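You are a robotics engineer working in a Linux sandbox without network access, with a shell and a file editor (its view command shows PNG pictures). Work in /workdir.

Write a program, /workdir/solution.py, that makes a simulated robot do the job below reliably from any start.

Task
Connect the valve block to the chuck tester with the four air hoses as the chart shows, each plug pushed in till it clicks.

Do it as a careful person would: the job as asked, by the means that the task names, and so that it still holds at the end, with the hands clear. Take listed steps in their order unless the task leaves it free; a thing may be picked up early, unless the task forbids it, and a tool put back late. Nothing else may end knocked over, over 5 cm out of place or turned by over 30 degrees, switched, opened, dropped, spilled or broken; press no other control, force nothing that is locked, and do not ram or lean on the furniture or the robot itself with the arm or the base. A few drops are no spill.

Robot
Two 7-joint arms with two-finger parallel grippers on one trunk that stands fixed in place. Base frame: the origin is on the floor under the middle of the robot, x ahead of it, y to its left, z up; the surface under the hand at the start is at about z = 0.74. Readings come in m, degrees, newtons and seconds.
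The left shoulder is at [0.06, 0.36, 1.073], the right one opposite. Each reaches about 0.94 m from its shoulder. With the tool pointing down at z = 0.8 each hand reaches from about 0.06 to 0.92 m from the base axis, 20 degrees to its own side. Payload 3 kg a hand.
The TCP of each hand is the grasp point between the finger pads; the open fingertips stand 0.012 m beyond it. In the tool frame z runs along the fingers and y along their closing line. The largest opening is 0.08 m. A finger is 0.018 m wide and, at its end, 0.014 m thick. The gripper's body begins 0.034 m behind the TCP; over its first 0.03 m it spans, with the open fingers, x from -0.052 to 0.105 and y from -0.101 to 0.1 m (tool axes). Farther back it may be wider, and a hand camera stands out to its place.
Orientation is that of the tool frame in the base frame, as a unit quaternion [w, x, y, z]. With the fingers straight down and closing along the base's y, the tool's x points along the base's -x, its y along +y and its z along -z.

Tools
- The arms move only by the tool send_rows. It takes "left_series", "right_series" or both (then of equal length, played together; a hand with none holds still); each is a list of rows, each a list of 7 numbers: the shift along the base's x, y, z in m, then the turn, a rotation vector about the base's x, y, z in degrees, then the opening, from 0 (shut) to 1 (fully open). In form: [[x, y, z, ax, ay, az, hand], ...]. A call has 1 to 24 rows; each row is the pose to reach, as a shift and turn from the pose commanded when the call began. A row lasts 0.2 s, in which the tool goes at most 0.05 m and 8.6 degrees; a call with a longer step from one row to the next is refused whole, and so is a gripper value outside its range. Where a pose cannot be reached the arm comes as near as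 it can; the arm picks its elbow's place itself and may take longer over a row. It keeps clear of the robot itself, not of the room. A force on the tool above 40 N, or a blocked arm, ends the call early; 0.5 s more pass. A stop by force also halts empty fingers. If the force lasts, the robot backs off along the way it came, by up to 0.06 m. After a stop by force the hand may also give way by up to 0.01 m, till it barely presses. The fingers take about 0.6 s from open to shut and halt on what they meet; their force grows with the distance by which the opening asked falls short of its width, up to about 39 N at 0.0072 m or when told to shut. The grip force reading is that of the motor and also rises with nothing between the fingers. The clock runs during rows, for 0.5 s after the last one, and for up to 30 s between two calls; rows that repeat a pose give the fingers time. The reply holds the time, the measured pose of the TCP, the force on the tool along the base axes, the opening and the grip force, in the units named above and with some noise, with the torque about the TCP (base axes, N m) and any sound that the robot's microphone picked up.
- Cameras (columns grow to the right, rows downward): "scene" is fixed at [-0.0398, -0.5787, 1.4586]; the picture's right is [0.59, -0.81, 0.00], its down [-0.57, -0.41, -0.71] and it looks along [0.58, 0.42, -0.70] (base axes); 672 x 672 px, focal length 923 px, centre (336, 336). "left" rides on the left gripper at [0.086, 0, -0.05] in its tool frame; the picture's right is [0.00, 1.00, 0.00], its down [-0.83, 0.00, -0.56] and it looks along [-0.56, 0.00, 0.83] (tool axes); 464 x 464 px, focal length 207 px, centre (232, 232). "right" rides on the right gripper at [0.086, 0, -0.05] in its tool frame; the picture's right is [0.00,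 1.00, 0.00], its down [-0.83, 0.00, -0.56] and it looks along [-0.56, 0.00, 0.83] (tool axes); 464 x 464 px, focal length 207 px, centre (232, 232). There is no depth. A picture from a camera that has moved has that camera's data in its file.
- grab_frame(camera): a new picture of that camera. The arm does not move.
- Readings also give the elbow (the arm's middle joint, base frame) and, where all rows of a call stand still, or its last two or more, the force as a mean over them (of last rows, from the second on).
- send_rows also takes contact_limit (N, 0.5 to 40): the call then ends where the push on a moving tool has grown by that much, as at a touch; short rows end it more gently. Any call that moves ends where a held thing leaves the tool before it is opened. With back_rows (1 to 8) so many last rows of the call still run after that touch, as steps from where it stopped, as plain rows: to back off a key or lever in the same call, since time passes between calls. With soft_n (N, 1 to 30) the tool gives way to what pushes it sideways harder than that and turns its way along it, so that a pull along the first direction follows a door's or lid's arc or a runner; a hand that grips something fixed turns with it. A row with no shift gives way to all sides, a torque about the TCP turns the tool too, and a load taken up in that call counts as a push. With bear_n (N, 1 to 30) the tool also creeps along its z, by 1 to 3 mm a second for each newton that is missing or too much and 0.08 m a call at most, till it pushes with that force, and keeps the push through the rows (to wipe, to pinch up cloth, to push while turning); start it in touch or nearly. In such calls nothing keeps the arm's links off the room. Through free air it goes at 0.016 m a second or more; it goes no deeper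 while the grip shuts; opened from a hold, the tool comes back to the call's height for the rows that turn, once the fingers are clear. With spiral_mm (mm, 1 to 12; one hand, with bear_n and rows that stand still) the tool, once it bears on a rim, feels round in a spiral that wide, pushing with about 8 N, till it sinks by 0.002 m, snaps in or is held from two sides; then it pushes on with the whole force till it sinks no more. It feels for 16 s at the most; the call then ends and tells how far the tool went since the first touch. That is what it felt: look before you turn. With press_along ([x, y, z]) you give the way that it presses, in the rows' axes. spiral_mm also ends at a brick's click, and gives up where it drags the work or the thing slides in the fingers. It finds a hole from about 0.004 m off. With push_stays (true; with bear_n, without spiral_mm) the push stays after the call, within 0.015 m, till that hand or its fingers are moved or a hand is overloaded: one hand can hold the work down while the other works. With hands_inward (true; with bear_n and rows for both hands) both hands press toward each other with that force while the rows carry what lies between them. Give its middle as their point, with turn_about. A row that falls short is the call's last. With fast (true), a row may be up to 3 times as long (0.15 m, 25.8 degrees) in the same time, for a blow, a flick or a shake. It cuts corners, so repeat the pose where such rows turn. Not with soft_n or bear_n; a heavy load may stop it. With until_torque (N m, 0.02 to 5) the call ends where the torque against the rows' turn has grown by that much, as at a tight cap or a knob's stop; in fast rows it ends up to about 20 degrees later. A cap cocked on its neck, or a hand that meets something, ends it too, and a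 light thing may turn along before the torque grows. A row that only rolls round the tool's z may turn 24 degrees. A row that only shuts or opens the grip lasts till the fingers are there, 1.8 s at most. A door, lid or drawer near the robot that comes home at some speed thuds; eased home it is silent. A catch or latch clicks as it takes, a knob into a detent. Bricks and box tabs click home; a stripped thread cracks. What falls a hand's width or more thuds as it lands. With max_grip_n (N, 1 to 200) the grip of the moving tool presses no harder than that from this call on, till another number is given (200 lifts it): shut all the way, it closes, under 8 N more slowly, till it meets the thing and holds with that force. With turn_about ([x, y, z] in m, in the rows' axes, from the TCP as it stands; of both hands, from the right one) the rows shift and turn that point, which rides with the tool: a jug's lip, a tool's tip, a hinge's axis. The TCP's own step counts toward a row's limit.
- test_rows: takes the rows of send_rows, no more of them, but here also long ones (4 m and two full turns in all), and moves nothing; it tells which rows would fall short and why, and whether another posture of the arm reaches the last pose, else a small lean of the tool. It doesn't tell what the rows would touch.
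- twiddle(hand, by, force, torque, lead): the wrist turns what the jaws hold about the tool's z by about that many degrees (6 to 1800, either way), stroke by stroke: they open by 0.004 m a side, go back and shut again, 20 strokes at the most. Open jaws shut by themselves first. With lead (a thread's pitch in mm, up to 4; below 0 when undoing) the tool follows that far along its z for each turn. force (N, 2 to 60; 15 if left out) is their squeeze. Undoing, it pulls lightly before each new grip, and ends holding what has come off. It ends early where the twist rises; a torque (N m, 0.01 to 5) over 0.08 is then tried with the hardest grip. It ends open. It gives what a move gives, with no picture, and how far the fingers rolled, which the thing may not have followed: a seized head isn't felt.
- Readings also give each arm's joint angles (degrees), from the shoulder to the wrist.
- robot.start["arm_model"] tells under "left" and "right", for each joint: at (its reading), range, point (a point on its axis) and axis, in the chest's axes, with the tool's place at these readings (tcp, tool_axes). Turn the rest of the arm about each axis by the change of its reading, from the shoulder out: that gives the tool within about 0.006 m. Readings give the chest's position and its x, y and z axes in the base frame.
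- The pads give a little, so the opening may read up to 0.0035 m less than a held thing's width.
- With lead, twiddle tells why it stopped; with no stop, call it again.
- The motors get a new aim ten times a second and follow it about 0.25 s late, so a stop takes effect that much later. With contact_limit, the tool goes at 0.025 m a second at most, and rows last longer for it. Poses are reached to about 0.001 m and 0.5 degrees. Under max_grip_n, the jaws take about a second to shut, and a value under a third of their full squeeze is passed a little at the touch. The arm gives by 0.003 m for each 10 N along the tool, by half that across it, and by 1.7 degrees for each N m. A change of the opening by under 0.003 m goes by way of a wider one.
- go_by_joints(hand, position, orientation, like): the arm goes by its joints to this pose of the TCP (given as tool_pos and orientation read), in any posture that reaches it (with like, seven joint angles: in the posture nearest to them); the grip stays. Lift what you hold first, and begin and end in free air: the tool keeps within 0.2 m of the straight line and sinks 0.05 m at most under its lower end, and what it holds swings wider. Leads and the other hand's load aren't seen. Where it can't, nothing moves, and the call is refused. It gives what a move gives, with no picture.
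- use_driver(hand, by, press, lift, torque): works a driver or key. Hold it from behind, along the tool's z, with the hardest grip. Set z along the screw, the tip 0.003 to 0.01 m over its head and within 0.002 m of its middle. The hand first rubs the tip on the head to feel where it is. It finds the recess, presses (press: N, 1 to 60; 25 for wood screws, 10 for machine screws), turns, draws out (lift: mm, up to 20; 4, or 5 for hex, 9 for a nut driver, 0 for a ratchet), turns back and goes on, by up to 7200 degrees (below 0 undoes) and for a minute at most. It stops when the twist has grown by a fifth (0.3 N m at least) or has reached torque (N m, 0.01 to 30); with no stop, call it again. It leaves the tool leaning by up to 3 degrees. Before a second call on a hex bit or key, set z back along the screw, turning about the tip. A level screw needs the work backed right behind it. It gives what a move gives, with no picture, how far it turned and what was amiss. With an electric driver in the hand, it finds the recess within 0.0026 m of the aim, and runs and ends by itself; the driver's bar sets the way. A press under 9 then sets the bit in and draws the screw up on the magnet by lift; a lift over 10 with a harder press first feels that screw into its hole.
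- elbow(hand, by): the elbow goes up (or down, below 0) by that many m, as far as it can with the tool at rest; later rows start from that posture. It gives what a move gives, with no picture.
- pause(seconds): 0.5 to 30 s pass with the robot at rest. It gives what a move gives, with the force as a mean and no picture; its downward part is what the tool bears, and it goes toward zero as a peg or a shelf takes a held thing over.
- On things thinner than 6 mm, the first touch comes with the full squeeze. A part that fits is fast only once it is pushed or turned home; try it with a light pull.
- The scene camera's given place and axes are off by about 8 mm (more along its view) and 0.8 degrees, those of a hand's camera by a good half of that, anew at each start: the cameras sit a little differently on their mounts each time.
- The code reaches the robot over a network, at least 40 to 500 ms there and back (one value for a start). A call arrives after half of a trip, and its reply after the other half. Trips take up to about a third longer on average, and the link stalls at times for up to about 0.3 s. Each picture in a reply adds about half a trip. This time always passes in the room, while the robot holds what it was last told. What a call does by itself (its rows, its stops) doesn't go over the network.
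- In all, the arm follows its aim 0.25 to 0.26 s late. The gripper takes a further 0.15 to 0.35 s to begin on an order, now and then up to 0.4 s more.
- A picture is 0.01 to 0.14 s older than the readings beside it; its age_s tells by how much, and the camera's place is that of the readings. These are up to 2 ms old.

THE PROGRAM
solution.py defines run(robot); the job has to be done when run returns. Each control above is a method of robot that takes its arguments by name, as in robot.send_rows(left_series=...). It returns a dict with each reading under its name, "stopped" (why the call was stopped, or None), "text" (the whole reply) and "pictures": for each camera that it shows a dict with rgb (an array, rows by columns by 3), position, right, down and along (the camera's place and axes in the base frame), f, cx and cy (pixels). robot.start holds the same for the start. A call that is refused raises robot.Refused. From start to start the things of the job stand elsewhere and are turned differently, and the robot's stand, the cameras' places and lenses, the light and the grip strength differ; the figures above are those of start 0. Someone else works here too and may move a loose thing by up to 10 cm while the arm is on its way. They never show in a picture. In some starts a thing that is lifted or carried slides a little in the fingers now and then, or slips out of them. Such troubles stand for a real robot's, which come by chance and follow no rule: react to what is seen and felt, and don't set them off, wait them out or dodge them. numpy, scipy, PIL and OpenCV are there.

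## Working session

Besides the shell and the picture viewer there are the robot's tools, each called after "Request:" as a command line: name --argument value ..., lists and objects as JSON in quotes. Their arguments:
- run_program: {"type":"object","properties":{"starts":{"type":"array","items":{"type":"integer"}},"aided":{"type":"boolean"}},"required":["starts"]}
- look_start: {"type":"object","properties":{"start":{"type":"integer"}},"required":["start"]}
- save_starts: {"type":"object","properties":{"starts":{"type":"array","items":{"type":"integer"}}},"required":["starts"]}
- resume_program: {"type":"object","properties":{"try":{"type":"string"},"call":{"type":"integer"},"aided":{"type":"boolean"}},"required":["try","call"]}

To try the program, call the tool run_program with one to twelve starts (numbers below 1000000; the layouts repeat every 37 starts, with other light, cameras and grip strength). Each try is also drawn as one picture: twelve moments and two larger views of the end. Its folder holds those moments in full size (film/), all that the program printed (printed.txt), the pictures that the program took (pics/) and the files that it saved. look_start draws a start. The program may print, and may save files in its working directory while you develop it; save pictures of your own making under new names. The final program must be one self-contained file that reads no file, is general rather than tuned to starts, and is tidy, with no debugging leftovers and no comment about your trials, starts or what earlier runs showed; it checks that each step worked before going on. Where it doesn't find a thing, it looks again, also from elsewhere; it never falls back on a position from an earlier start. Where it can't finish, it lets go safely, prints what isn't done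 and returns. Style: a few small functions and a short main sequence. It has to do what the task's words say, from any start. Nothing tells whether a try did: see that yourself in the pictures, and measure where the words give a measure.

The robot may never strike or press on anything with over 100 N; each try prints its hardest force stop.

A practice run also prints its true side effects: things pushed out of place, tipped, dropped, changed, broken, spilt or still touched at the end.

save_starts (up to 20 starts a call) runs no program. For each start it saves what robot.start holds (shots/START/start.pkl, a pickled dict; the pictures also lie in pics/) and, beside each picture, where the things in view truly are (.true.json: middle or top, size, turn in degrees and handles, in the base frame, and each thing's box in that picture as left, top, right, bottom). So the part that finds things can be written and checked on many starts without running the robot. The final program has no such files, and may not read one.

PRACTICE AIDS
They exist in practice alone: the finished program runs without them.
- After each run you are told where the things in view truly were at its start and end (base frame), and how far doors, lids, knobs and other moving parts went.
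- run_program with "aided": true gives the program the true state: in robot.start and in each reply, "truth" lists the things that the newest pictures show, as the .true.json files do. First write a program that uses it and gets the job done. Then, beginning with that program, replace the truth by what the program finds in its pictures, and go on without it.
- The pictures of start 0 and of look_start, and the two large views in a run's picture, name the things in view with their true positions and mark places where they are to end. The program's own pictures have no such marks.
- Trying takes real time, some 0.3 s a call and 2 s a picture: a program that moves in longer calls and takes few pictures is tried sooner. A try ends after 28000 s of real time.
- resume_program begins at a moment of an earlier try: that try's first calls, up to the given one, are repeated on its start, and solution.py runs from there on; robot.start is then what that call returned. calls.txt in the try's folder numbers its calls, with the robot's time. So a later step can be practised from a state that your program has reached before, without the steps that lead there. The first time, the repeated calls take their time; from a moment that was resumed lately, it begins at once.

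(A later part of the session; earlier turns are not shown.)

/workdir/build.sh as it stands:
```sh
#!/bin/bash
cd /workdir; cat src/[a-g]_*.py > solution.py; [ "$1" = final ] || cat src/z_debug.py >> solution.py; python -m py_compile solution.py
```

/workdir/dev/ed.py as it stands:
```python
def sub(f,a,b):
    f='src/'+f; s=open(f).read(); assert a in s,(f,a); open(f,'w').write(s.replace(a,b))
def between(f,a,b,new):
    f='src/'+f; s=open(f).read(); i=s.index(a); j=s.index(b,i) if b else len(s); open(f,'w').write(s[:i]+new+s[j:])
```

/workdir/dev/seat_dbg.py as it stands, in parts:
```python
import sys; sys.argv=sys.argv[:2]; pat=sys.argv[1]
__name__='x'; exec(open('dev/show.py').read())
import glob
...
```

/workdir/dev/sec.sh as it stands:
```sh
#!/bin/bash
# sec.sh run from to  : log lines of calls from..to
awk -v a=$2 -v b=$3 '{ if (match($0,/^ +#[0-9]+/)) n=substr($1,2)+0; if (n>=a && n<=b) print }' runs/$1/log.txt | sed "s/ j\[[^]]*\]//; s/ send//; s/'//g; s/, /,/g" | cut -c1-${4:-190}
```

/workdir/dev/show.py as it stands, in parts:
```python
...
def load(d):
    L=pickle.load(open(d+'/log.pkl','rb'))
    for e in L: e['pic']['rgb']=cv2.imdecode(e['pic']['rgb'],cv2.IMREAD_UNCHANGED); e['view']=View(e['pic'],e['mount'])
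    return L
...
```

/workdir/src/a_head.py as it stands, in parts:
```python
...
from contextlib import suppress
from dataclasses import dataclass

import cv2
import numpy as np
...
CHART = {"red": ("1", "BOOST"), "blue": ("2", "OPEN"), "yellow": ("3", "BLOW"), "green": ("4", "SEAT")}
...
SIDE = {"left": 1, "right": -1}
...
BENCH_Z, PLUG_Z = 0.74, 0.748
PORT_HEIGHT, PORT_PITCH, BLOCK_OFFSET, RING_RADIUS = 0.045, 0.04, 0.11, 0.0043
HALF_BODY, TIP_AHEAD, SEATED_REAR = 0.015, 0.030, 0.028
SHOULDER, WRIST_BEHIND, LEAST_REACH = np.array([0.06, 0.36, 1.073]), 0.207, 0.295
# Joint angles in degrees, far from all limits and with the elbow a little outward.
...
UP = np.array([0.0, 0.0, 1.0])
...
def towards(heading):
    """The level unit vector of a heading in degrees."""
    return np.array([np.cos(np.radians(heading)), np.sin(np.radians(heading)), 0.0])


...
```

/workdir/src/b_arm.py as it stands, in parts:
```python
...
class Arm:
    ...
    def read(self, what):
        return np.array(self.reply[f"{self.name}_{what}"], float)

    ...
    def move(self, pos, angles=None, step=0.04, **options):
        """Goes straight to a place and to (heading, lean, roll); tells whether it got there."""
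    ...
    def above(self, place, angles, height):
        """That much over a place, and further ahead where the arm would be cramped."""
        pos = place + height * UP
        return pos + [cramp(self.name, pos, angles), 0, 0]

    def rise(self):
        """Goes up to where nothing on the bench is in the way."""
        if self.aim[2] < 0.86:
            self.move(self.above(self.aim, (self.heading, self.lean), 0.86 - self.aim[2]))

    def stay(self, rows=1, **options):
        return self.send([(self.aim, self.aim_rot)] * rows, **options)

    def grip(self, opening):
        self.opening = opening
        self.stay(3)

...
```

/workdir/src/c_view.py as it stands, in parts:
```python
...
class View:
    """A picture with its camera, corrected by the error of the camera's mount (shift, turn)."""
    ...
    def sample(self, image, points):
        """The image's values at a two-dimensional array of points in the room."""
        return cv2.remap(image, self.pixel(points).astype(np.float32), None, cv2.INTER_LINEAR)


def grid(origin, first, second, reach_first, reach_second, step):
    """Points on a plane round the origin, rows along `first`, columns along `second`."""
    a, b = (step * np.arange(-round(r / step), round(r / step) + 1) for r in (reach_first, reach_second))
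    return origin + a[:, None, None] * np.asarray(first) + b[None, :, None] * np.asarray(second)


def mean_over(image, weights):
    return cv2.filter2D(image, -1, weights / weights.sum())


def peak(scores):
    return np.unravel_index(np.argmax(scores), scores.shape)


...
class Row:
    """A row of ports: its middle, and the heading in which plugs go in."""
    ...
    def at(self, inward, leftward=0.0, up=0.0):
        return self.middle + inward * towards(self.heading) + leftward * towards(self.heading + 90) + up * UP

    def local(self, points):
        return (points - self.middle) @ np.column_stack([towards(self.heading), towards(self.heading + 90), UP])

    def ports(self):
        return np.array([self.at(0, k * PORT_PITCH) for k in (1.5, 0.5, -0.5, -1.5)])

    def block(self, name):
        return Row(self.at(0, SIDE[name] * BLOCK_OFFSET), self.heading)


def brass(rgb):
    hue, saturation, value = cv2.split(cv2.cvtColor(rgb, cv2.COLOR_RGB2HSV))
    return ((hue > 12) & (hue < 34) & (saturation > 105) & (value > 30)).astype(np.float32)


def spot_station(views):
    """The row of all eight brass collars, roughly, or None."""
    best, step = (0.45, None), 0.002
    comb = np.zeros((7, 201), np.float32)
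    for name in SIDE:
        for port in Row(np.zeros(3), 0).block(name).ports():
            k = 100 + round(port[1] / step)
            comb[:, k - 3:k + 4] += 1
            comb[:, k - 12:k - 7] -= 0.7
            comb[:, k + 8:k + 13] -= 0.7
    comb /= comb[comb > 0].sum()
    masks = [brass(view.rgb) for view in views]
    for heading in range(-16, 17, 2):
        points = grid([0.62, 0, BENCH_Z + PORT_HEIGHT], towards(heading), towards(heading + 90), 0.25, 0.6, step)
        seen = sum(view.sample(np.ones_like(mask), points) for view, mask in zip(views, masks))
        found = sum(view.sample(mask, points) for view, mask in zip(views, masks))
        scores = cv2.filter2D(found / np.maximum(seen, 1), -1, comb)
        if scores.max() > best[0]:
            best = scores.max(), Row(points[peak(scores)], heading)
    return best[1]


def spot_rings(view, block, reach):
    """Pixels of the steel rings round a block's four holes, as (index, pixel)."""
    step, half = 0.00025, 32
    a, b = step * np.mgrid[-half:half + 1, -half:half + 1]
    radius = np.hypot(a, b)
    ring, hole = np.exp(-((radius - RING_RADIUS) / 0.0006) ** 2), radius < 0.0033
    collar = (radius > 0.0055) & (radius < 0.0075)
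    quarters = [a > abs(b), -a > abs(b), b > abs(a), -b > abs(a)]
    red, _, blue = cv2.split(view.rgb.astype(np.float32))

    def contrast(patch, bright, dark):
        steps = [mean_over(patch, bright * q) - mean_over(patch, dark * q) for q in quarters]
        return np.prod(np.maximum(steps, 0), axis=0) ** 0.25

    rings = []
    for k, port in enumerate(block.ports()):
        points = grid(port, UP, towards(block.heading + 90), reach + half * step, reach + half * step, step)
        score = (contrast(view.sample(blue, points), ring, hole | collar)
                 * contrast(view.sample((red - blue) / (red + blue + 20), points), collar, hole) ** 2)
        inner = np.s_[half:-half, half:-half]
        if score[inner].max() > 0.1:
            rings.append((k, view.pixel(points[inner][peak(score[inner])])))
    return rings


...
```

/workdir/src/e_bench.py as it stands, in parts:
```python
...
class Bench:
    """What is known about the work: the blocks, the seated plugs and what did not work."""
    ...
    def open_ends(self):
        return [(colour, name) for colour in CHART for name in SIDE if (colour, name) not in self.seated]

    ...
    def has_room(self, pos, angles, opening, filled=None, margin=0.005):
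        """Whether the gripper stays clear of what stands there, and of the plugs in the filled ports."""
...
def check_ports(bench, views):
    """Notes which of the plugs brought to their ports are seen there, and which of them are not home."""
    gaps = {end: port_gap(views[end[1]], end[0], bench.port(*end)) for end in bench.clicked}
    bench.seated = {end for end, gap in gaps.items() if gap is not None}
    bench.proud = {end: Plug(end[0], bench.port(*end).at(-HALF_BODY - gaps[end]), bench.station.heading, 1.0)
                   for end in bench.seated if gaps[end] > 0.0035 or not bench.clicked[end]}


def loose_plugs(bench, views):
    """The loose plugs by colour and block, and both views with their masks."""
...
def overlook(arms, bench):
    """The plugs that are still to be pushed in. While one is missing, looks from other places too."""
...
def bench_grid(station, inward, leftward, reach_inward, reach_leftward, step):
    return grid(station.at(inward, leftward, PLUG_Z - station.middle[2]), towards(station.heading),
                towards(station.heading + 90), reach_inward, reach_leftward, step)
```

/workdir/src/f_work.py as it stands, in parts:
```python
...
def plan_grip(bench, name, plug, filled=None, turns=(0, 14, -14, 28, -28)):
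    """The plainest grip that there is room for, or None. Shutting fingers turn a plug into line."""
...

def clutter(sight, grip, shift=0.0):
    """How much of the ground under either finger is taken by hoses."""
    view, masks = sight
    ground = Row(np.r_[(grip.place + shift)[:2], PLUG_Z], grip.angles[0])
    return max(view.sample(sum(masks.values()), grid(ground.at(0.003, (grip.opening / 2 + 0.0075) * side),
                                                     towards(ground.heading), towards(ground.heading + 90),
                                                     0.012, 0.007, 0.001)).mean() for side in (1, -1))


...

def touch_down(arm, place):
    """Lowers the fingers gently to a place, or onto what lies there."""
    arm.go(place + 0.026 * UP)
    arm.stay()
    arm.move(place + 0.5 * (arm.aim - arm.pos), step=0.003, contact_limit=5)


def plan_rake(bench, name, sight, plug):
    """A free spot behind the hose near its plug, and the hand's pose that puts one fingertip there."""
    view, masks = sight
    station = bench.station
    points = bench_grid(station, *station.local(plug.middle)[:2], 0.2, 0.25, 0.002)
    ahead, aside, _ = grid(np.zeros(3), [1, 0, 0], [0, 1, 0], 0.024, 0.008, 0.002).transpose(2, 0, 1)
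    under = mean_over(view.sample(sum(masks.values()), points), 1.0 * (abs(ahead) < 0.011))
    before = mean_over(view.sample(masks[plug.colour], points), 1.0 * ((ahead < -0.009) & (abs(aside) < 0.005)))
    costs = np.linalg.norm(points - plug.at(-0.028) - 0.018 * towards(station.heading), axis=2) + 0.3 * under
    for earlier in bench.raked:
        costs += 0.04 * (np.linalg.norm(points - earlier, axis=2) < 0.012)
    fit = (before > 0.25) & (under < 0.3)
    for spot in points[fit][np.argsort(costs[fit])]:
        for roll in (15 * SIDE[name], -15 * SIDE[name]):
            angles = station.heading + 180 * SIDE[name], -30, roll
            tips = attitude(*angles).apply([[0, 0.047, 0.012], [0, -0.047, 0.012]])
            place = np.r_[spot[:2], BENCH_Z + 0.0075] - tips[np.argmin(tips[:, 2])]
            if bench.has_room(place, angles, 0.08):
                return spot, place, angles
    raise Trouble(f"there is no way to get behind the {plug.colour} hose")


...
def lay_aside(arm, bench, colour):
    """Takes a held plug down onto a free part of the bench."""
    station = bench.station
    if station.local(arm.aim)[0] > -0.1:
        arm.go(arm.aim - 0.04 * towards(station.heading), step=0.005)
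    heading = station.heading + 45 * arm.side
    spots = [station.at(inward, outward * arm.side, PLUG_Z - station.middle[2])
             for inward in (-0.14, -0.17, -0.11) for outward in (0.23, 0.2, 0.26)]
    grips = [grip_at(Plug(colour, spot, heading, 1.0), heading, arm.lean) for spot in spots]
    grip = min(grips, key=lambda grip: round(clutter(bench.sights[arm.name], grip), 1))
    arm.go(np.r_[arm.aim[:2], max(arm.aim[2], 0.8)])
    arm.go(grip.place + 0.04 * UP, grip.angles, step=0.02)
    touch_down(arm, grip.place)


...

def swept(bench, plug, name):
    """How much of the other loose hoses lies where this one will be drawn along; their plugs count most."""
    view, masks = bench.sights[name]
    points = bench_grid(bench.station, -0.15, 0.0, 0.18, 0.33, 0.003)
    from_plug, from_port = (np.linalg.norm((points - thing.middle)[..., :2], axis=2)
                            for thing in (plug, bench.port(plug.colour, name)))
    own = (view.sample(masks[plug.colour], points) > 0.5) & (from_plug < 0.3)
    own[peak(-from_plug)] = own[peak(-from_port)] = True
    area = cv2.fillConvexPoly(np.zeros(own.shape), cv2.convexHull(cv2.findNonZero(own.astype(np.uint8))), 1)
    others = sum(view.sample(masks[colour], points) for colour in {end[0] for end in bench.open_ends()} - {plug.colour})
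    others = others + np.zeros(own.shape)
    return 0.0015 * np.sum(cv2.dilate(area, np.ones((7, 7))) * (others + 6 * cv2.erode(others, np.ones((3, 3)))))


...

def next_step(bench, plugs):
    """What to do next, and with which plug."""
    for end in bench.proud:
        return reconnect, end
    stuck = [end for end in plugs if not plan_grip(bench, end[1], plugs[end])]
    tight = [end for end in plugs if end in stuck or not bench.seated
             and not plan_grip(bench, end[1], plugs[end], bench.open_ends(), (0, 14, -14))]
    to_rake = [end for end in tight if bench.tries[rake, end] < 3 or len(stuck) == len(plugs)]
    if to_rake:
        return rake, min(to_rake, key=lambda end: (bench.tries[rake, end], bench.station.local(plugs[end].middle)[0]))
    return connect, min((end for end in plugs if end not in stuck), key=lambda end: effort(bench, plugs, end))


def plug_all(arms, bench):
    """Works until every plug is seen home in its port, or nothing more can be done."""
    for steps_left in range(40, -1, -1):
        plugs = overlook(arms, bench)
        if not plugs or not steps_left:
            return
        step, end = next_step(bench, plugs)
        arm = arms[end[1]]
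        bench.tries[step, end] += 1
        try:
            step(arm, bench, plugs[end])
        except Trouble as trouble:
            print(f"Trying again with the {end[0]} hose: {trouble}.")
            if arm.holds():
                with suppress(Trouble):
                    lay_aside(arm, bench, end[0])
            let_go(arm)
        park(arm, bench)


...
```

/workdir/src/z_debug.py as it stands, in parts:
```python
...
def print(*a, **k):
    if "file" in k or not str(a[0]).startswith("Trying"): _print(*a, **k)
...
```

View /workdir/v/a.png

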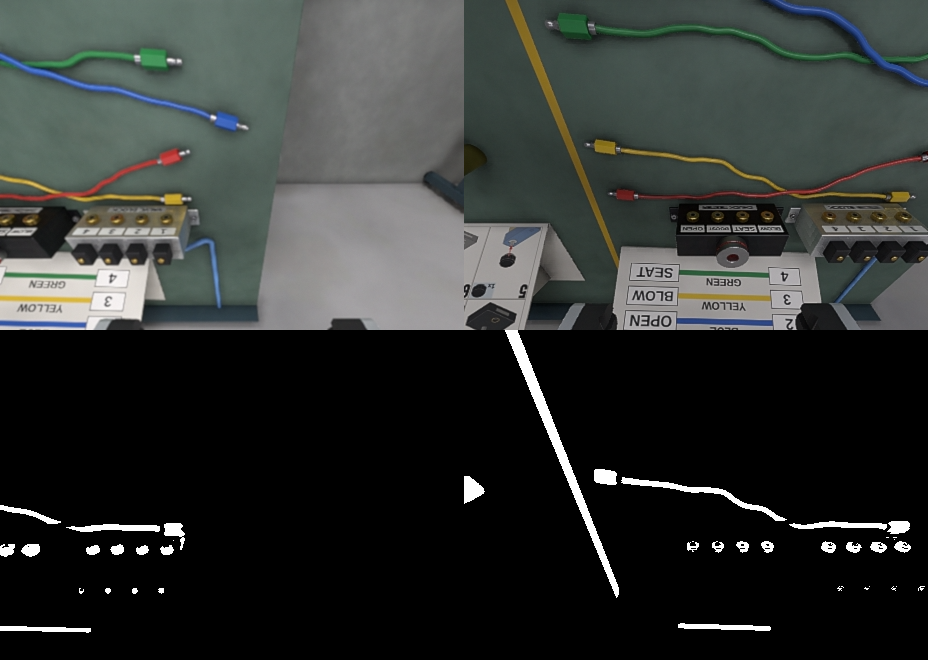

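```bash
cd /workdir && cat > /tmp/e.py <<'EOF'
exec(open('dev/ed.py').read())
between('c_view.py','def spot_station','def spot_rings','''def spot_station(views):
    """The row of all eight brass collars, roughly, or None."""
    best, step = (0.25, None), 0.002
    collar = np.tile(np.repeat([-0.7, 0, 1, 0, -0.7], [5, 4, 7, 4, 5]), (7, 1)) / 49
    comb = np.zeros((1, 201))
    for name in SIDE:
        comb[0, 100 + np.round(Row(np.zeros(3), 0).block(name).ports()[:, 1] / step).astype(int)] = 1
    masks = [brass(view.rgb) for view in views]
    for heading in range(-16, 17, 2):
        points = grid([0.62, 0, BENCH_Z + PORT_HEIGHT], towards(heading), towards(heading + 90), 0.25, 0.6, step)
        spots = np.max([cv2.filter2D(view.sample(mask, points), -1, collar) for view, mask in zip(views, masks)], axis=0)
        scores = np.exp(mean_over(np.log(np.maximum(spots, 0.005)), comb))
        if scores.max() > best[0]:
            best = scores.max(), Row(points[peak(scores)], heading)
    return best[1]


''')
EOF
python /tmp/e.py; cat > dev/spot.py <<'EOF'
import sys; pat=sys.argv[1]; __name__='x'; exec(open('dev/show.py').read())
import glob
s=open('src/c_view.py').read(); s=s[s.index('def spot_station'):s.index('def spot_rings')].replace('spot_station','sp2').replace('        if scores.max() >','        OUT.append((points,scores))\n        if scores.max() >'); exec(s)
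R=[]
for d in sorted(glob.glob(pat)):
    L=pickle.load(open(d+'/log.pkl','rb')); st=[e['info']['station'][0] for e in L if 'station' in e['info']]
    st=st[-1] if st else np.array([.575,-.11,.785])
    for e in L[:2]: e['pic']['rgb']=cv2.imdecode(e['pic']['rgb'],cv2.IMREAD_UNCHANGED)
    OUT=[]; r=sp2([View(e['pic'],np.zeros(6)) for e in L[:2]])
    t=max(s[np.linalg.norm(p-st,axis=2)<0.02].max() for p,s in OUT); f=max((s*(np.linalg.norm(p-st,axis=2)>0.025)).max() for p,s in OUT)
    R.append((t,f,*(abs(r.middle-st)[:2]*1000 if r else (99,99)),abs(r.heading) if r else 99))
print(len(R)); print(np.percentile(R,[0,5,50,95,100],axis=0).round(2))
EOF
python dev/spot.py 'runs/0[12][389]_*'
```

```text
39
[[ 0.67  0.2   0.04  0.22  0.  ]
 [ 0.69  0.21  0.69  0.29  0.  ]
 [ 0.82  0.24  4.58  3.28  0.  ]
 [ 0.95  0.37 11.    9.98  2.  ]
 [ 0.99  0.47 11.96 10.24  2.  ]]
```

```bash
cd /workdir && grep -B5 "^!! rake" runs/023_start17/log.txt | cut -c1-170 | head -14; grep -B6 "^!! pick_up" runs/023_start34/log.txt | cut -c1-170; python dev/show.py runs/023_start33 pick_up 125 205; cp v/a.png v/b.png; python dev/show.py runs/023_start33 maps 100 205;  python -c "
import cv2,numpy as np
a,b=cv2.imread('v/a.png'),cv2.imread('v/b.png'); w=max(a.shape[1],b.shape[1]); p=lambda i:np.pad(i,((0,0),(0,w-i.shape[1]),(0,0)))
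cv2.imwrite('v/a.png',np.vstack([p(a),p(b)]))"; dev/sec.sh 023_start33 136 143 150; dev/sec.sh 023_start33 151 158 150
```

```text
overlook @64  
    rL[-148, 117]h92s0.95 rR[-219, -351]h248s0.95 bL[-249, 196]h87s0.95 bR[-263, -286]h267s0.91 yL[-98, 248]h54s0.91 yR[-160, -215]h276s0.93 gL[-214, 228]h90s0.94 gR[-209
rake @66 left yellow [-97.9, 248.4] h54 s0.91
   #67 t134.8 send l n7 pos[462.1, 120.2, 868.1] e[-2.5, -0.4, 0.0] F[0.0, -1.4, 0.4] w0.0796 j[36, 12, -4, 160, 3, -25, 25]   
   #68 t135.9 send l n2 pos[464.1, 121.3, 817.5] e[-0.5, 0.7, 23.4] F[0.5, 0.3, -0.3] w0.0796 j[37, 24, -6, 156, 0, -33, 29]   
!! rake: the left hand did not reach [0.465 0.121 0.794]
--
overlook @71  
    rL[-148, 116]h92s0.94 rR[-219, -351]h248s0.96 bL[-249, 196]h87s0.95 bR[-263, -286]h267s0.91 yL[-98, 248]h54s0.90 yR[-160, -215]h276s0.94 gL[-214, 228]h89s0.94 gR[-209
rake @73 left yellow [-97.9, 248.4] h54 s0.90
   #74 t148.6 send l n7 pos[456.3, 108.5, 865.7] e[-0.3, -2.1, -2.4] F[-0.2, -0.2, 0.9] w0.0796 j[38, 13, -2, 159, 9, -26, 23]   
   #75 t149.9 send l n2 pos[457.6, 108.8, 819.7] e[1.0, -1.8, 25.6] F[0.1, -0.4, 0.5] w0.0796 j[44, 24, -10, 156, 0, -33, 32]   
!! rake: the left hand did not reach [0.457 0.111 0.794]
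   #101 t174.2 send l n2 pos[383.7, 18.5, 784.0] e[0.2, 0.4, 1.8] F[-0.7, 0.4, 0.1] w0.0239 j[17, 29, 32, 132, -50, 45, -23]   
   #102 t175.0 send l n1 pos[383.8, 18.6, 784.4] e[0.3, 0.5, 2.2] F[-0.5, -0.6, 0.6] w0.0239 j[17, 29, 32, 132, -50, 45, -23]   
   #103 t177.6 send l n10 pos[383.0, 18.1, 755.3] e[-0.3, 0.3, 0.3] F[-0.3, -0.1, -0.1] w0.0239 j[19, 33, 29, 130, -54, 43, -20] {'contact_limit': 5}  
   #104 t180.6 send l n12 pos[407.0, 73.6, 755.6] e[0.2, 0.6, 0.6] F[-0.4, 0.1, -0.9] w0.024 j[14, 30, 26, 135, -57, 39, -23] {'contact_limit': 10}  
   #105 t182.3 send l n3 pos[407.4, 72.6, 755.9] e[0.6, -0.4, 0.9] F[1.3, -0.1, 2.2] w0.0092 j[14, 30, 26, 135, -57, 39, -23]   
   #106 t183.9 send l n3 pos[407.4, 72.7, 755.9] e[0.6, -0.3, 0.9] F[-0.2, -0.5, 0.2] w0.028 j[14, 30, 26, 135, -57, 39, -23]   
!! pick_up: the fingers did not get the plug
--
pick_up @231 right blue [-265.4, -217.8] h261 s0.96
   #232 t409.3 send r n12 pos[308.0, -270.1, 856.4] e[2.4, 1.4, 0.2] F[-0.3, 0.0, -0.7] w0.0798 j[-13, -20, 48, 173, -1, 34, -49]   
   #233 t410.2 send r n1 pos[308.1, -270.2, 856.5] e[2.5, 1.3, 0.3] F[0.7, -1.2, 0.4] w0.0798 j[-13, -20, 47, 173, -1, 34, -50]   
   landing 0.0 0
   #235 t412.2 send r n1 pos[309.1, -268.8, 830.2] e[3.8, 2.0, -1.0] F[-0.6, -0.3, 0.8] w0.0245 j[-24, -12, 55, 172, -12, 28, -40]   
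   #236 t413.6 send r n2 pos[309.0, -270.4, 821.3] e[3.7, 0.4, 39.1] F[-0.4, -0.5, -0.6] w0.0245 j[-22, -8, 50, 172, -23, 27, -33]   stopped in row 2 (right hand): the ar
!! pick_up: the right hand did not reach [ 0.305 -0.271  0.782]
   #137 t268.6 r n2 pos[404.0,-291.2,830.6] e[1.3,0.4,-0.6] F[0.2,-0.3,-0.7] w0.0235   
   #138 t269.6 r n2 pos[402.4,-291.6,782.1] e[-0.3,-0.0,-0.1] F[-0.2,0.9,-0.1] w0.0235   
   #139 t270.6 r n1 pos[402.4,-291.9,781.7] e[-0.3,-0.3,-0.5] F[0.2,0.7,-0.1] w0.0235   
   #140 t273.1 r n9 pos[404.0,-290.9,757.0] e[1.1,0.5,0.6] F[1.0,0.2,0.8] w0.0235 {contact_limit: 5}  
   #141 t276.4 r n13 pos[402.1,-350.1,756.7] e[0.2,1.3,0.3] F[0.5,1.4,-0.2] w0.0238 {contact_limit: 10}  
   #142 t282.5 r n3 pos[401.6,-351.1,756.7] e[-0.3,0.3,0.3] F[0.2,1.0,0.2] w0.0081   
   #143 t284.2 r n3 pos[401.6,-351.0,756.7] e[-0.3,0.4,0.3] F[0.4,0.2,-0.7] w0.0282   
!! pick_up: the fingers did not get the plug
!! connect: the fingers did not get the plug
   #152 t302.9 r n2 pos[398.8,-323.6,831.5] e[-0.5,0.3,0.3] F[-0.6,0.3,-0.2] w0.0235   
   #153 t304.0 r n2 pos[401.6,-323.7,780.6] e[2.3,0.2,-1.6] F[-0.2,0.3,-0.3] w0.0235   
   #154 t304.9 r n1 pos[401.3,-324.2,780.7] e[2.0,-0.3,-1.5] F[0.8,-0.2,0.3] w0.0235   
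   #155 t307.4 r n9 pos[399.6,-323.6,757.2] e[1.3,0.2,0.3] F[0.7,-0.5,0.0] w0.0235 {contact_limit: 5}  
   #156 t309.9 r n9 pos[395.2,-363.3,757.2] e[1.1,0.3,0.3] F[0.6,0.9,0.3] w0.0236 {contact_limit: 10}  
   #157 t311.8 r n3 pos[395.8,-360.6,764.4] e[1.7,3.0,7.5] F[-2.7,4.9,21.6] w0.0053   
   #158 t314.2 r n3 pos[395.5,-359.8,766.0] e[1.4,3.8,9.1] F[0.2,-0.6,-0.6] w0.0281   
!! pick_up: the fingers did not get the plug
!! connect: the fingers did not get the plug
```

View /workdir/v/a.png

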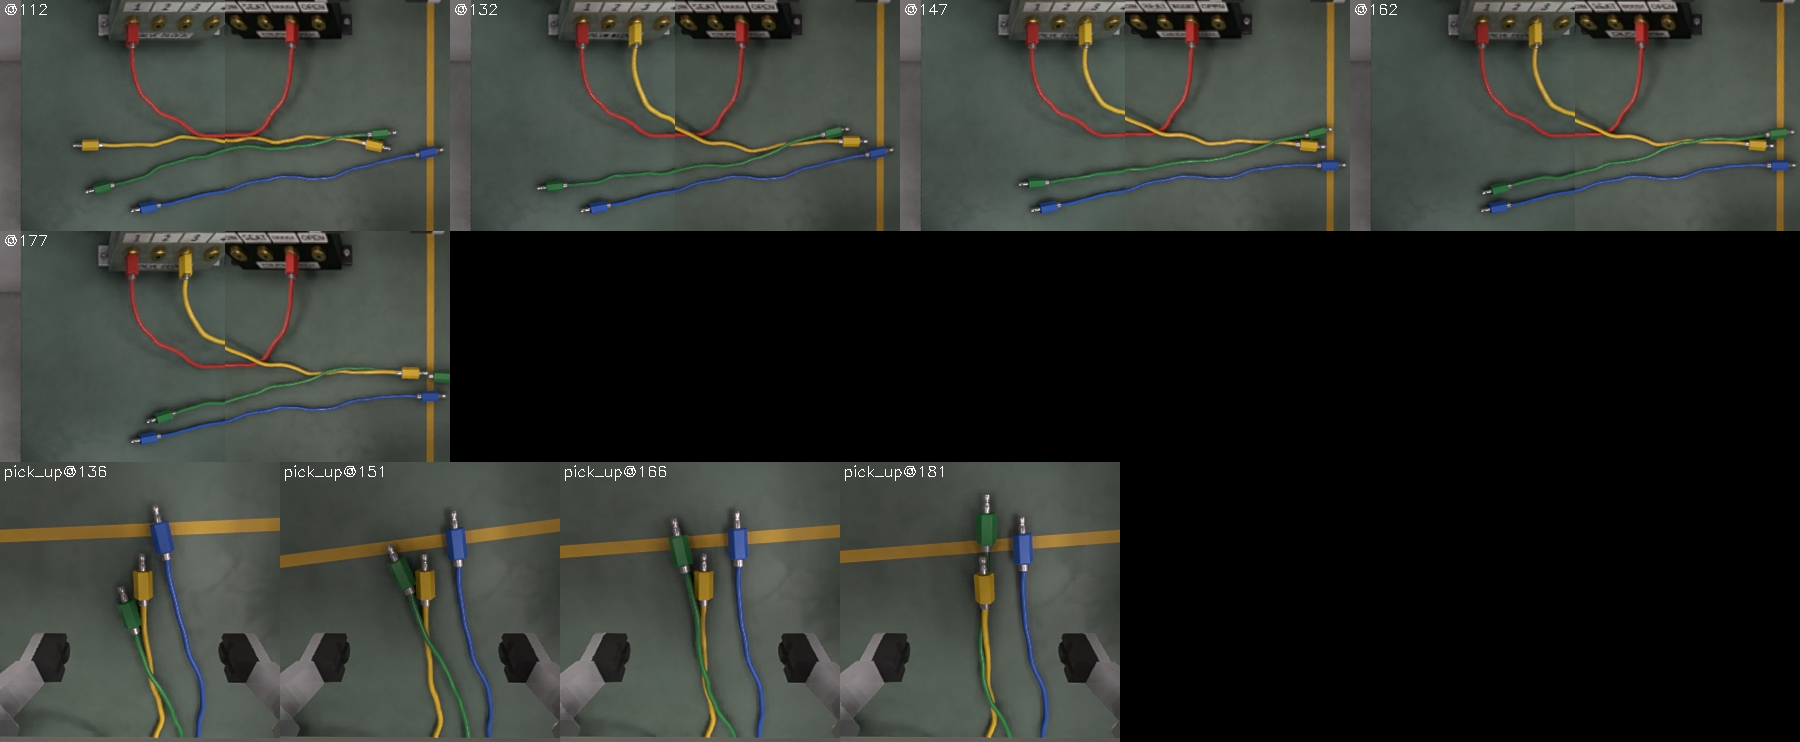

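```bash
cd /workdir && cat > /tmp/e.py <<'EOF'
exec(open('dev/ed.py').read())
sub('c_view.py','best, step = (0.25, None), 0.002','best, step = (0.5, None), 0.002')
sub('a_head.py','0.207, 0.295','0.207, 0.305')
between('f_work.py','def clutter','def touch_down','''def clutter(sight, colour, grip, shift=0.0):
    """The shares of the ground taken by hoses that the fingers would land on or round, and by others on their line."""
    view, masks = sight
    ground, gap = Row(np.r_[(grip.place + shift)[:2], PLUG_Z], grip.angles[0]), grip.opening / 2
    points = grid(ground.at(0.003), towards(ground.heading), towards(ground.heading + 90), 0.012, gap + 0.0145, 0.001)
    aside = ground.local(points[0])[:, 1]
    hoses = {name: view.sample(mask, points).mean(axis=0) for name, mask in masks.items()}
    every = sum(hoses.values())
    others = every - hoses[colour]
    under = max(every[side * aside > gap].mean() for side in (1, -1))
    between = max(others[abs(aside - side * gap / 2) < gap / 2].mean() for side in (1, -1))
    return max(under, between), others[abs(aside) < 0.007].mean()


def plan_landing(bench, sight, plug, grip):
    """The cost of the freest place along the plug's line to set the fingers down, and the shift to it."""
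    choices = []
    for way in (1, -1):
        crossed = 0.0
        for ahead in np.linspace(0, 0.06, 13):
            shift = way * ahead * towards(plug.heading)
            if not bench.has_room(grip.place + shift, grip.angles, grip.opening):
                break
            taken, on_line = clutter(sight, plug.colour, grip, shift if ahead else 0.0)
            crossed = max(crossed, on_line)
            choices.append((taken + 8 * taken ** 2 + 2 * crossed + 2 * ahead, shift))
    return min(choices, key=lambda choice: choice[0])


'''.replace(' if ahead else 0.0',''))
sub('f_work.py','round(clutter(bench.sights[arm.name], grip), 1))','round(clutter(bench.sights[arm.name], colour, grip)[0], 1))')
sub('f_work.py','''        for roll in (15 * SIDE[name], -15 * SIDE[name]):
            angles = station.heading + 180 * SIDE[name], -30, roll
''','''        for lean, roll in product((-15, -23, -30), (15, -15)):
            angles = station.heading + 180 * SIDE[name], lean, roll * SIDE[name]
''')
sub('a_head.py','from dataclasses import dataclass\n','from dataclasses import dataclass\nfrom itertools import product\n')
between('b_arm.py','    def rise','    def stay','''    def rise(self):
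        """Draws the fingers back along themselves to where nothing on the bench is in the way."""
        if self.aim[2] < 0.86:
            fingers = self.aim_rot.apply(UP)
            self.move(self.above(self.aim + fingers * (0.86 - self.aim[2]) / fingers[2], (self.heading, self.lean), 0))

''')
between('f_work.py','def swept','def next_step','''def in_the_way(bench, plug, name):
    """How much of the other loose hoses lies on this one, or where it will be drawn along; plugs count most."""
    view, masks = bench.sights[name]
    points = bench_grid(bench.station, -0.15, 0.0, 0.18, 0.33, 0.002)
    from_plug, from_port = (np.linalg.norm((points - thing.middle)[..., :2], axis=2)
                            for thing in (plug, bench.port(plug.colour, name)))
    loose = {colour for colour, _ in bench.open_ends()} - {plug.colour}
    others = sum((view.sample(masks[colour], points) for colour in loose), np.zeros(from_plug.shape))
    own = np.uint8((view.sample(masks[plug.colour], points) > 0.5) & (from_plug < 0.3))
    gaps = cv2.morphologyEx(own, cv2.MORPH_CLOSE, cv2.getStructuringElement(cv2.MORPH_ELLIPSE, (41, 41))) - own
    own[peak(-from_plug)] = own[peak(-from_port)] = 1
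    swept = cv2.dilate(cv2.fillConvexPoly(np.zeros(own.shape), cv2.convexHull(cv2.findNonZero(own)), 1), np.ones((9, 9)))
    DBG.append((own, gaps, others))
    return 0.00067 * np.sum(swept * (others + 6 * cv2.erode(others, np.ones((4, 4)))))


def effort(bench, plugs, end):
    """How awkward it is to take this plug next."""
    colour, name = end
    plug, port = plugs[end], bench.port(*end).middle
    cost = plan_landing(bench, bench.sights[name], plug, plan_grip(bench, name, plug))[0] + in_the_way(bench, plug, name)
    other = plugs.get((colour, "left" if name == "right" else "right"))
    if other:
        cost += 0.15 + 2 * max(np.linalg.norm(other.middle - port) - 0.4, 0)
    return cost + np.linalg.norm(plug.middle - port) + 0.2 * max(bench.tries[connect, end] - 1, 0)


''')
EOF
python /tmp/e.py; cat > dev/cov.py <<'EOF'
import sys; args=sys.argv[1:]; __name__='x'; exec(open('dev/show.py').read())
DBG=[]
def state(d,n):
    L=load('runs/'+d); O=[e for e in L if e['tag']=='overlook' and abs(e['n']-n)<=1][:2]
    b=Bench(); b.station=Row(*O[0]['info']['station']); b.blocks={k:Row(*v) for k,v in O[0]['info']['blocks'].items()}
    views={e['arm']:e['view'] for e in O}
    b.clicked={(c,k):True for c in CHART for k in SIDE}; check_ports(b,views)
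    plugs,b.sights=loose_plugs(b,views); return b,plugs
ims=[]
for a in args:
    d,n=a.split('@'); b,plugs=state(d,int(n)); print(a,end=': ')
    for end in plugs:
        g=plan_grip(b,end[1],plugs[end])
        if not g: continue
        c,s=plan_landing(b,b.sights[end[1]],plugs[end],g); e=effort(b,plugs,end)
        x=''
        if DBG: own,gaps,others=DBG[-1]; x=f" c{np.sum(gaps*others):.0f}"
        print(f"{end[0][0]}{end[1][0].upper()} e{e:.2f} l{c:.2f}/{s@towards(plugs[end].heading)*1000:.0f}{x}",end=' | ')
    print()
EOF
python dev/cov.py 023_start7@94 023_start26@76 023_start26@118 023_start26@181 023_start26@201 023_start26@224 023_start33@132 019_start19@163 019_start19@183 019_start17@142 019_start7@157 019_start7@177
```

```text
023_start7@94: rL e1.29 l0.36/60 c29 | rR e1.11 l0.00/0 c14 | bL e1.59 l0.00/0 c0 | bR e1.50 l0.00/0 c0 | yL e1.54 l0.02/5 c107 | gL e1.86 l0.00/0 c6 | gR e1.17 l0.23/-5 c2 | 
023_start26@76: rL e1.85 l0.09/45 c0 | rR e1.66 l0.85/-60 c3 | bL e2.23 l0.00/0 c0 | bR e2.59 l0.00/0 c0 | yL e2.69 l1.34/-50 c1 | yR e1.73 l0.02/5 c2 | gL e2.36 l0.12/60 c0 | gR e2.10 l0.37/5 c0 | 
023_start26@118: bL e2.02 l0.00/0 c0 | bR e1.69 l0.00/0 c0 | yL e1.23 l0.43/-5 c3 | yR e1.05 l0.03/-15 c0 | gL e1.19 l0.00/0 c0 | gR e1.12 l0.31/15 c0 | 
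023_start26@181: bL e0.91 l0.00/0 c0 | bR e3.33 l1.77/0 c11 | yR e2.96 l1.90/-15 c4 | gR e1.91 l0.38/10 c0 | 
023_start26@201: bR e2.53 l1.21/55 c2 | yR e1.29 l0.05/25 c5 | gR e1.55 l0.00/0 c0 | 
023_start26@224: bR e0.96 l0.42/50 c9 | gR e1.06 l0.00/0 c0 | 
023_start33@132: bL e1.11 l0.00/0 c0 | bR e2.02 l0.07/30 c0 | yR e1.66 l0.83/5 c2 | gL e0.99 l0.00/0 c0 | gR e1.49 l0.47/60 c0 | 
019_start19@163: bL e0.98 l0.00/0 c0 | bR e0.88 l0.00/0 c0 | gL e1.93 l1.06/-10 c2 | gR e0.52 l0.00/0 c0 | 
019_start19@183: bL e0.96 l0.00/0 c0 | bR e0.98 l0.00/0 c0 | gL e1.19 l0.54/-5 c0 | 
019_start17@142: rR e0.95 l0.47/0 c1 | bL e1.45 l0.00/0 c0 | bR e2.14 l0.00/0 c0 | gL e0.77 l0.00/0 c0 | gR e1.42 l0.03/15 c2 | 
019_start7@157: rR e1.11 l0.14/50 c11 | bL e0.99 l0.00/0 c0 | bR e1.48 l0.00/0 c0 | yL e0.80 l0.00/0 c14 | gR e1.12 l0.00/0 c0 | 
019_start7@177: rR e0.82 l0.29/60 c7 | bL e0.80 l0.00/0 c0 | bR e1.47 l0.00/0 c0 | gR e0.90 l0.00/0 c0 | 
```

```bash
cd /workdir && cat > /tmp/e.py <<'EOF'
exec(open('dev/ed.py').read())
between('f_work.py','    own = np.uint8(','def effort','''    own = np.uint8((view.sample(masks[plug.colour], points) > 0.5) & (from_plug < 0.3))
    own[peak(-from_plug)] = own[peak(-from_port)] = 1
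    pieces = cv2.connectedComponents(own)[1]
    last = peak(from_plug * (pieces == pieces[peak(-from_plug)]))
    covered = (0.3 - from_plug[last]) * cv2.dilate(others, np.ones((7, 7)))[last]
    swept = cv2.dilate(cv2.fillConvexPoly(np.zeros(own.shape), cv2.convexHull(cv2.findNonZero(own)), 1), np.ones((9, 9)))
    DBG.append(covered)
    return 2.5 * min(covered, 0.3) + 0.00067 * np.sum(swept * (others + 6 * cv2.erode(others, np.ones((4, 4)))))


''')
EOF
python /tmp/e.py; sed -i 's/own,gaps,others=DBG\[-1\]; x=f" c{np.sum(gaps\*others):.0f}"/x=f" c{DBG[-1]*100:.0f}"/' dev/cov.py
python dev/cov.py 023_start7@94 023_start26@76 023_start26@118 023_start26@181 023_start26@201 023_start26@224 023_start33@132 019_start19@163 019_start19@183 019_start17@142 019_start7@157 019_start7@177
```

```text
023_start7@94: rL e1.77 l0.36/60 c19 | rR e1.64 l0.00/0 c21 | bL e1.59 l0.00/0 c0 | bR e1.50 l0.00/0 c0 | yL e2.12 l0.02/5 c23 | gL e2.12 l0.00/0 c10 | gR e1.64 l0.23/-5 c19 | 
023_start26@76: rL e1.85 l0.09/45 c0 | rR e1.66 l0.85/-60 c0 | bL e2.23 l0.00/0 c0 | bR e2.59 l0.00/0 c0 | yL e2.69 l1.34/-50 c0 | yR e2.39 l0.02/5 c26 | gL e2.36 l0.12/60 c0 | gR e2.10 l0.37/5 c0 | 
023_start26@118: bL e2.02 l0.00/0 c0 | bR e1.69 l0.00/0 c0 | yL e1.67 l0.43/-5 c18 | yR e1.05 l0.03/-15 c0 | gL e1.19 l0.00/0 c0 | gR e1.12 l0.31/15 c0 | 
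023_start26@181: bL e0.91 l0.00/0 c0 | bR e3.99 l1.77/0 c26 | yR e3.54 l1.90/-15 c23 | gR e1.91 l0.38/10 c0 | 
023_start26@201: bR e3.13 l1.21/55 c24 | yR e1.74 l0.05/25 c18 | gR e1.55 l0.00/0 c0 | 
023_start26@224: bR e1.48 l0.42/50 c21 | gR e1.06 l0.00/0 c0 | 
023_start33@132: bL e1.11 l0.00/0 c0 | bR e2.02 l0.07/30 c0 | yR e2.13 l0.83/5 c19 | gL e0.99 l0.00/0 c0 | gR e1.49 l0.47/60 c0 | 
019_start19@163: bL e0.98 l0.00/0 c0 | bR e1.03 l0.00/0 c6 | gL e2.46 l1.06/-10 c21 | gR e0.53 l0.00/0 c1 | 
019_start19@183: bL e0.96 l0.00/0 c0 | bR e1.17 l0.00/0 c8 | gL e1.73 l0.54/-5 c22 | 
019_start17@142: rR e0.95 l0.47/0 c0 | bL e1.45 l0.00/0 c0 | bR e2.14 l0.00/0 c0 | gL e0.77 l0.00/0 c0 | gR e1.42 l0.03/15 c0 | 
019_start7@157: rR e1.11 l0.14/50 c0 | bL e0.99 l0.00/0 c0 | bR e1.48 l0.00/0 c0 | yL e0.80 l0.00/0 c0 | gR e1.25 l0.00/0 c5 | 
019_start7@177: rR e0.82 l0.29/60 c0 | bL e0.80 l0.00/0 c0 | bR e1.47 l0.00/0 c0 | gR e1.08 l0.00/0 c8 | 
```

```bash
cd /workdir && cat > /tmp/e.py <<'EOF'
exec(open('dev/ed.py').read())
sub('f_work.py','    DBG.append(covered)\n','')
sub('f_work.py','''    cost = plan_landing(bench, bench.sights[name], plug, plan_grip(bench, name, plug))[0] + in_the_way(bench, plug, name)
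''','''    landing = plan_landing(bench, bench.sights[name], plug, plan_grip(bench, name, plug))[0]
    cost = 2 * landing + in_the_way(bench, plug, name)
''')
between('f_work.py','def plug_all','        step, end = next','''def plug_all(arms, bench):
    """Works until every plug is seen home in its port, or has had its share of tries."""
    while True:
        plugs = {end: plug for end, plug in overlook(arms, bench).items()
                 if sum(bench.tries[step, end] for step in (rake, connect, reconnect)) < 12}
        if not plugs:
            return
''')
sub('f_work.py','''    for end in bench.proud:
        return reconnect, end''','''    for end in plugs:
        if end in bench.proud:
            return reconnect, end''')
EOF
python /tmp/e.py; ./build.sh
```

```text
(no output)
```

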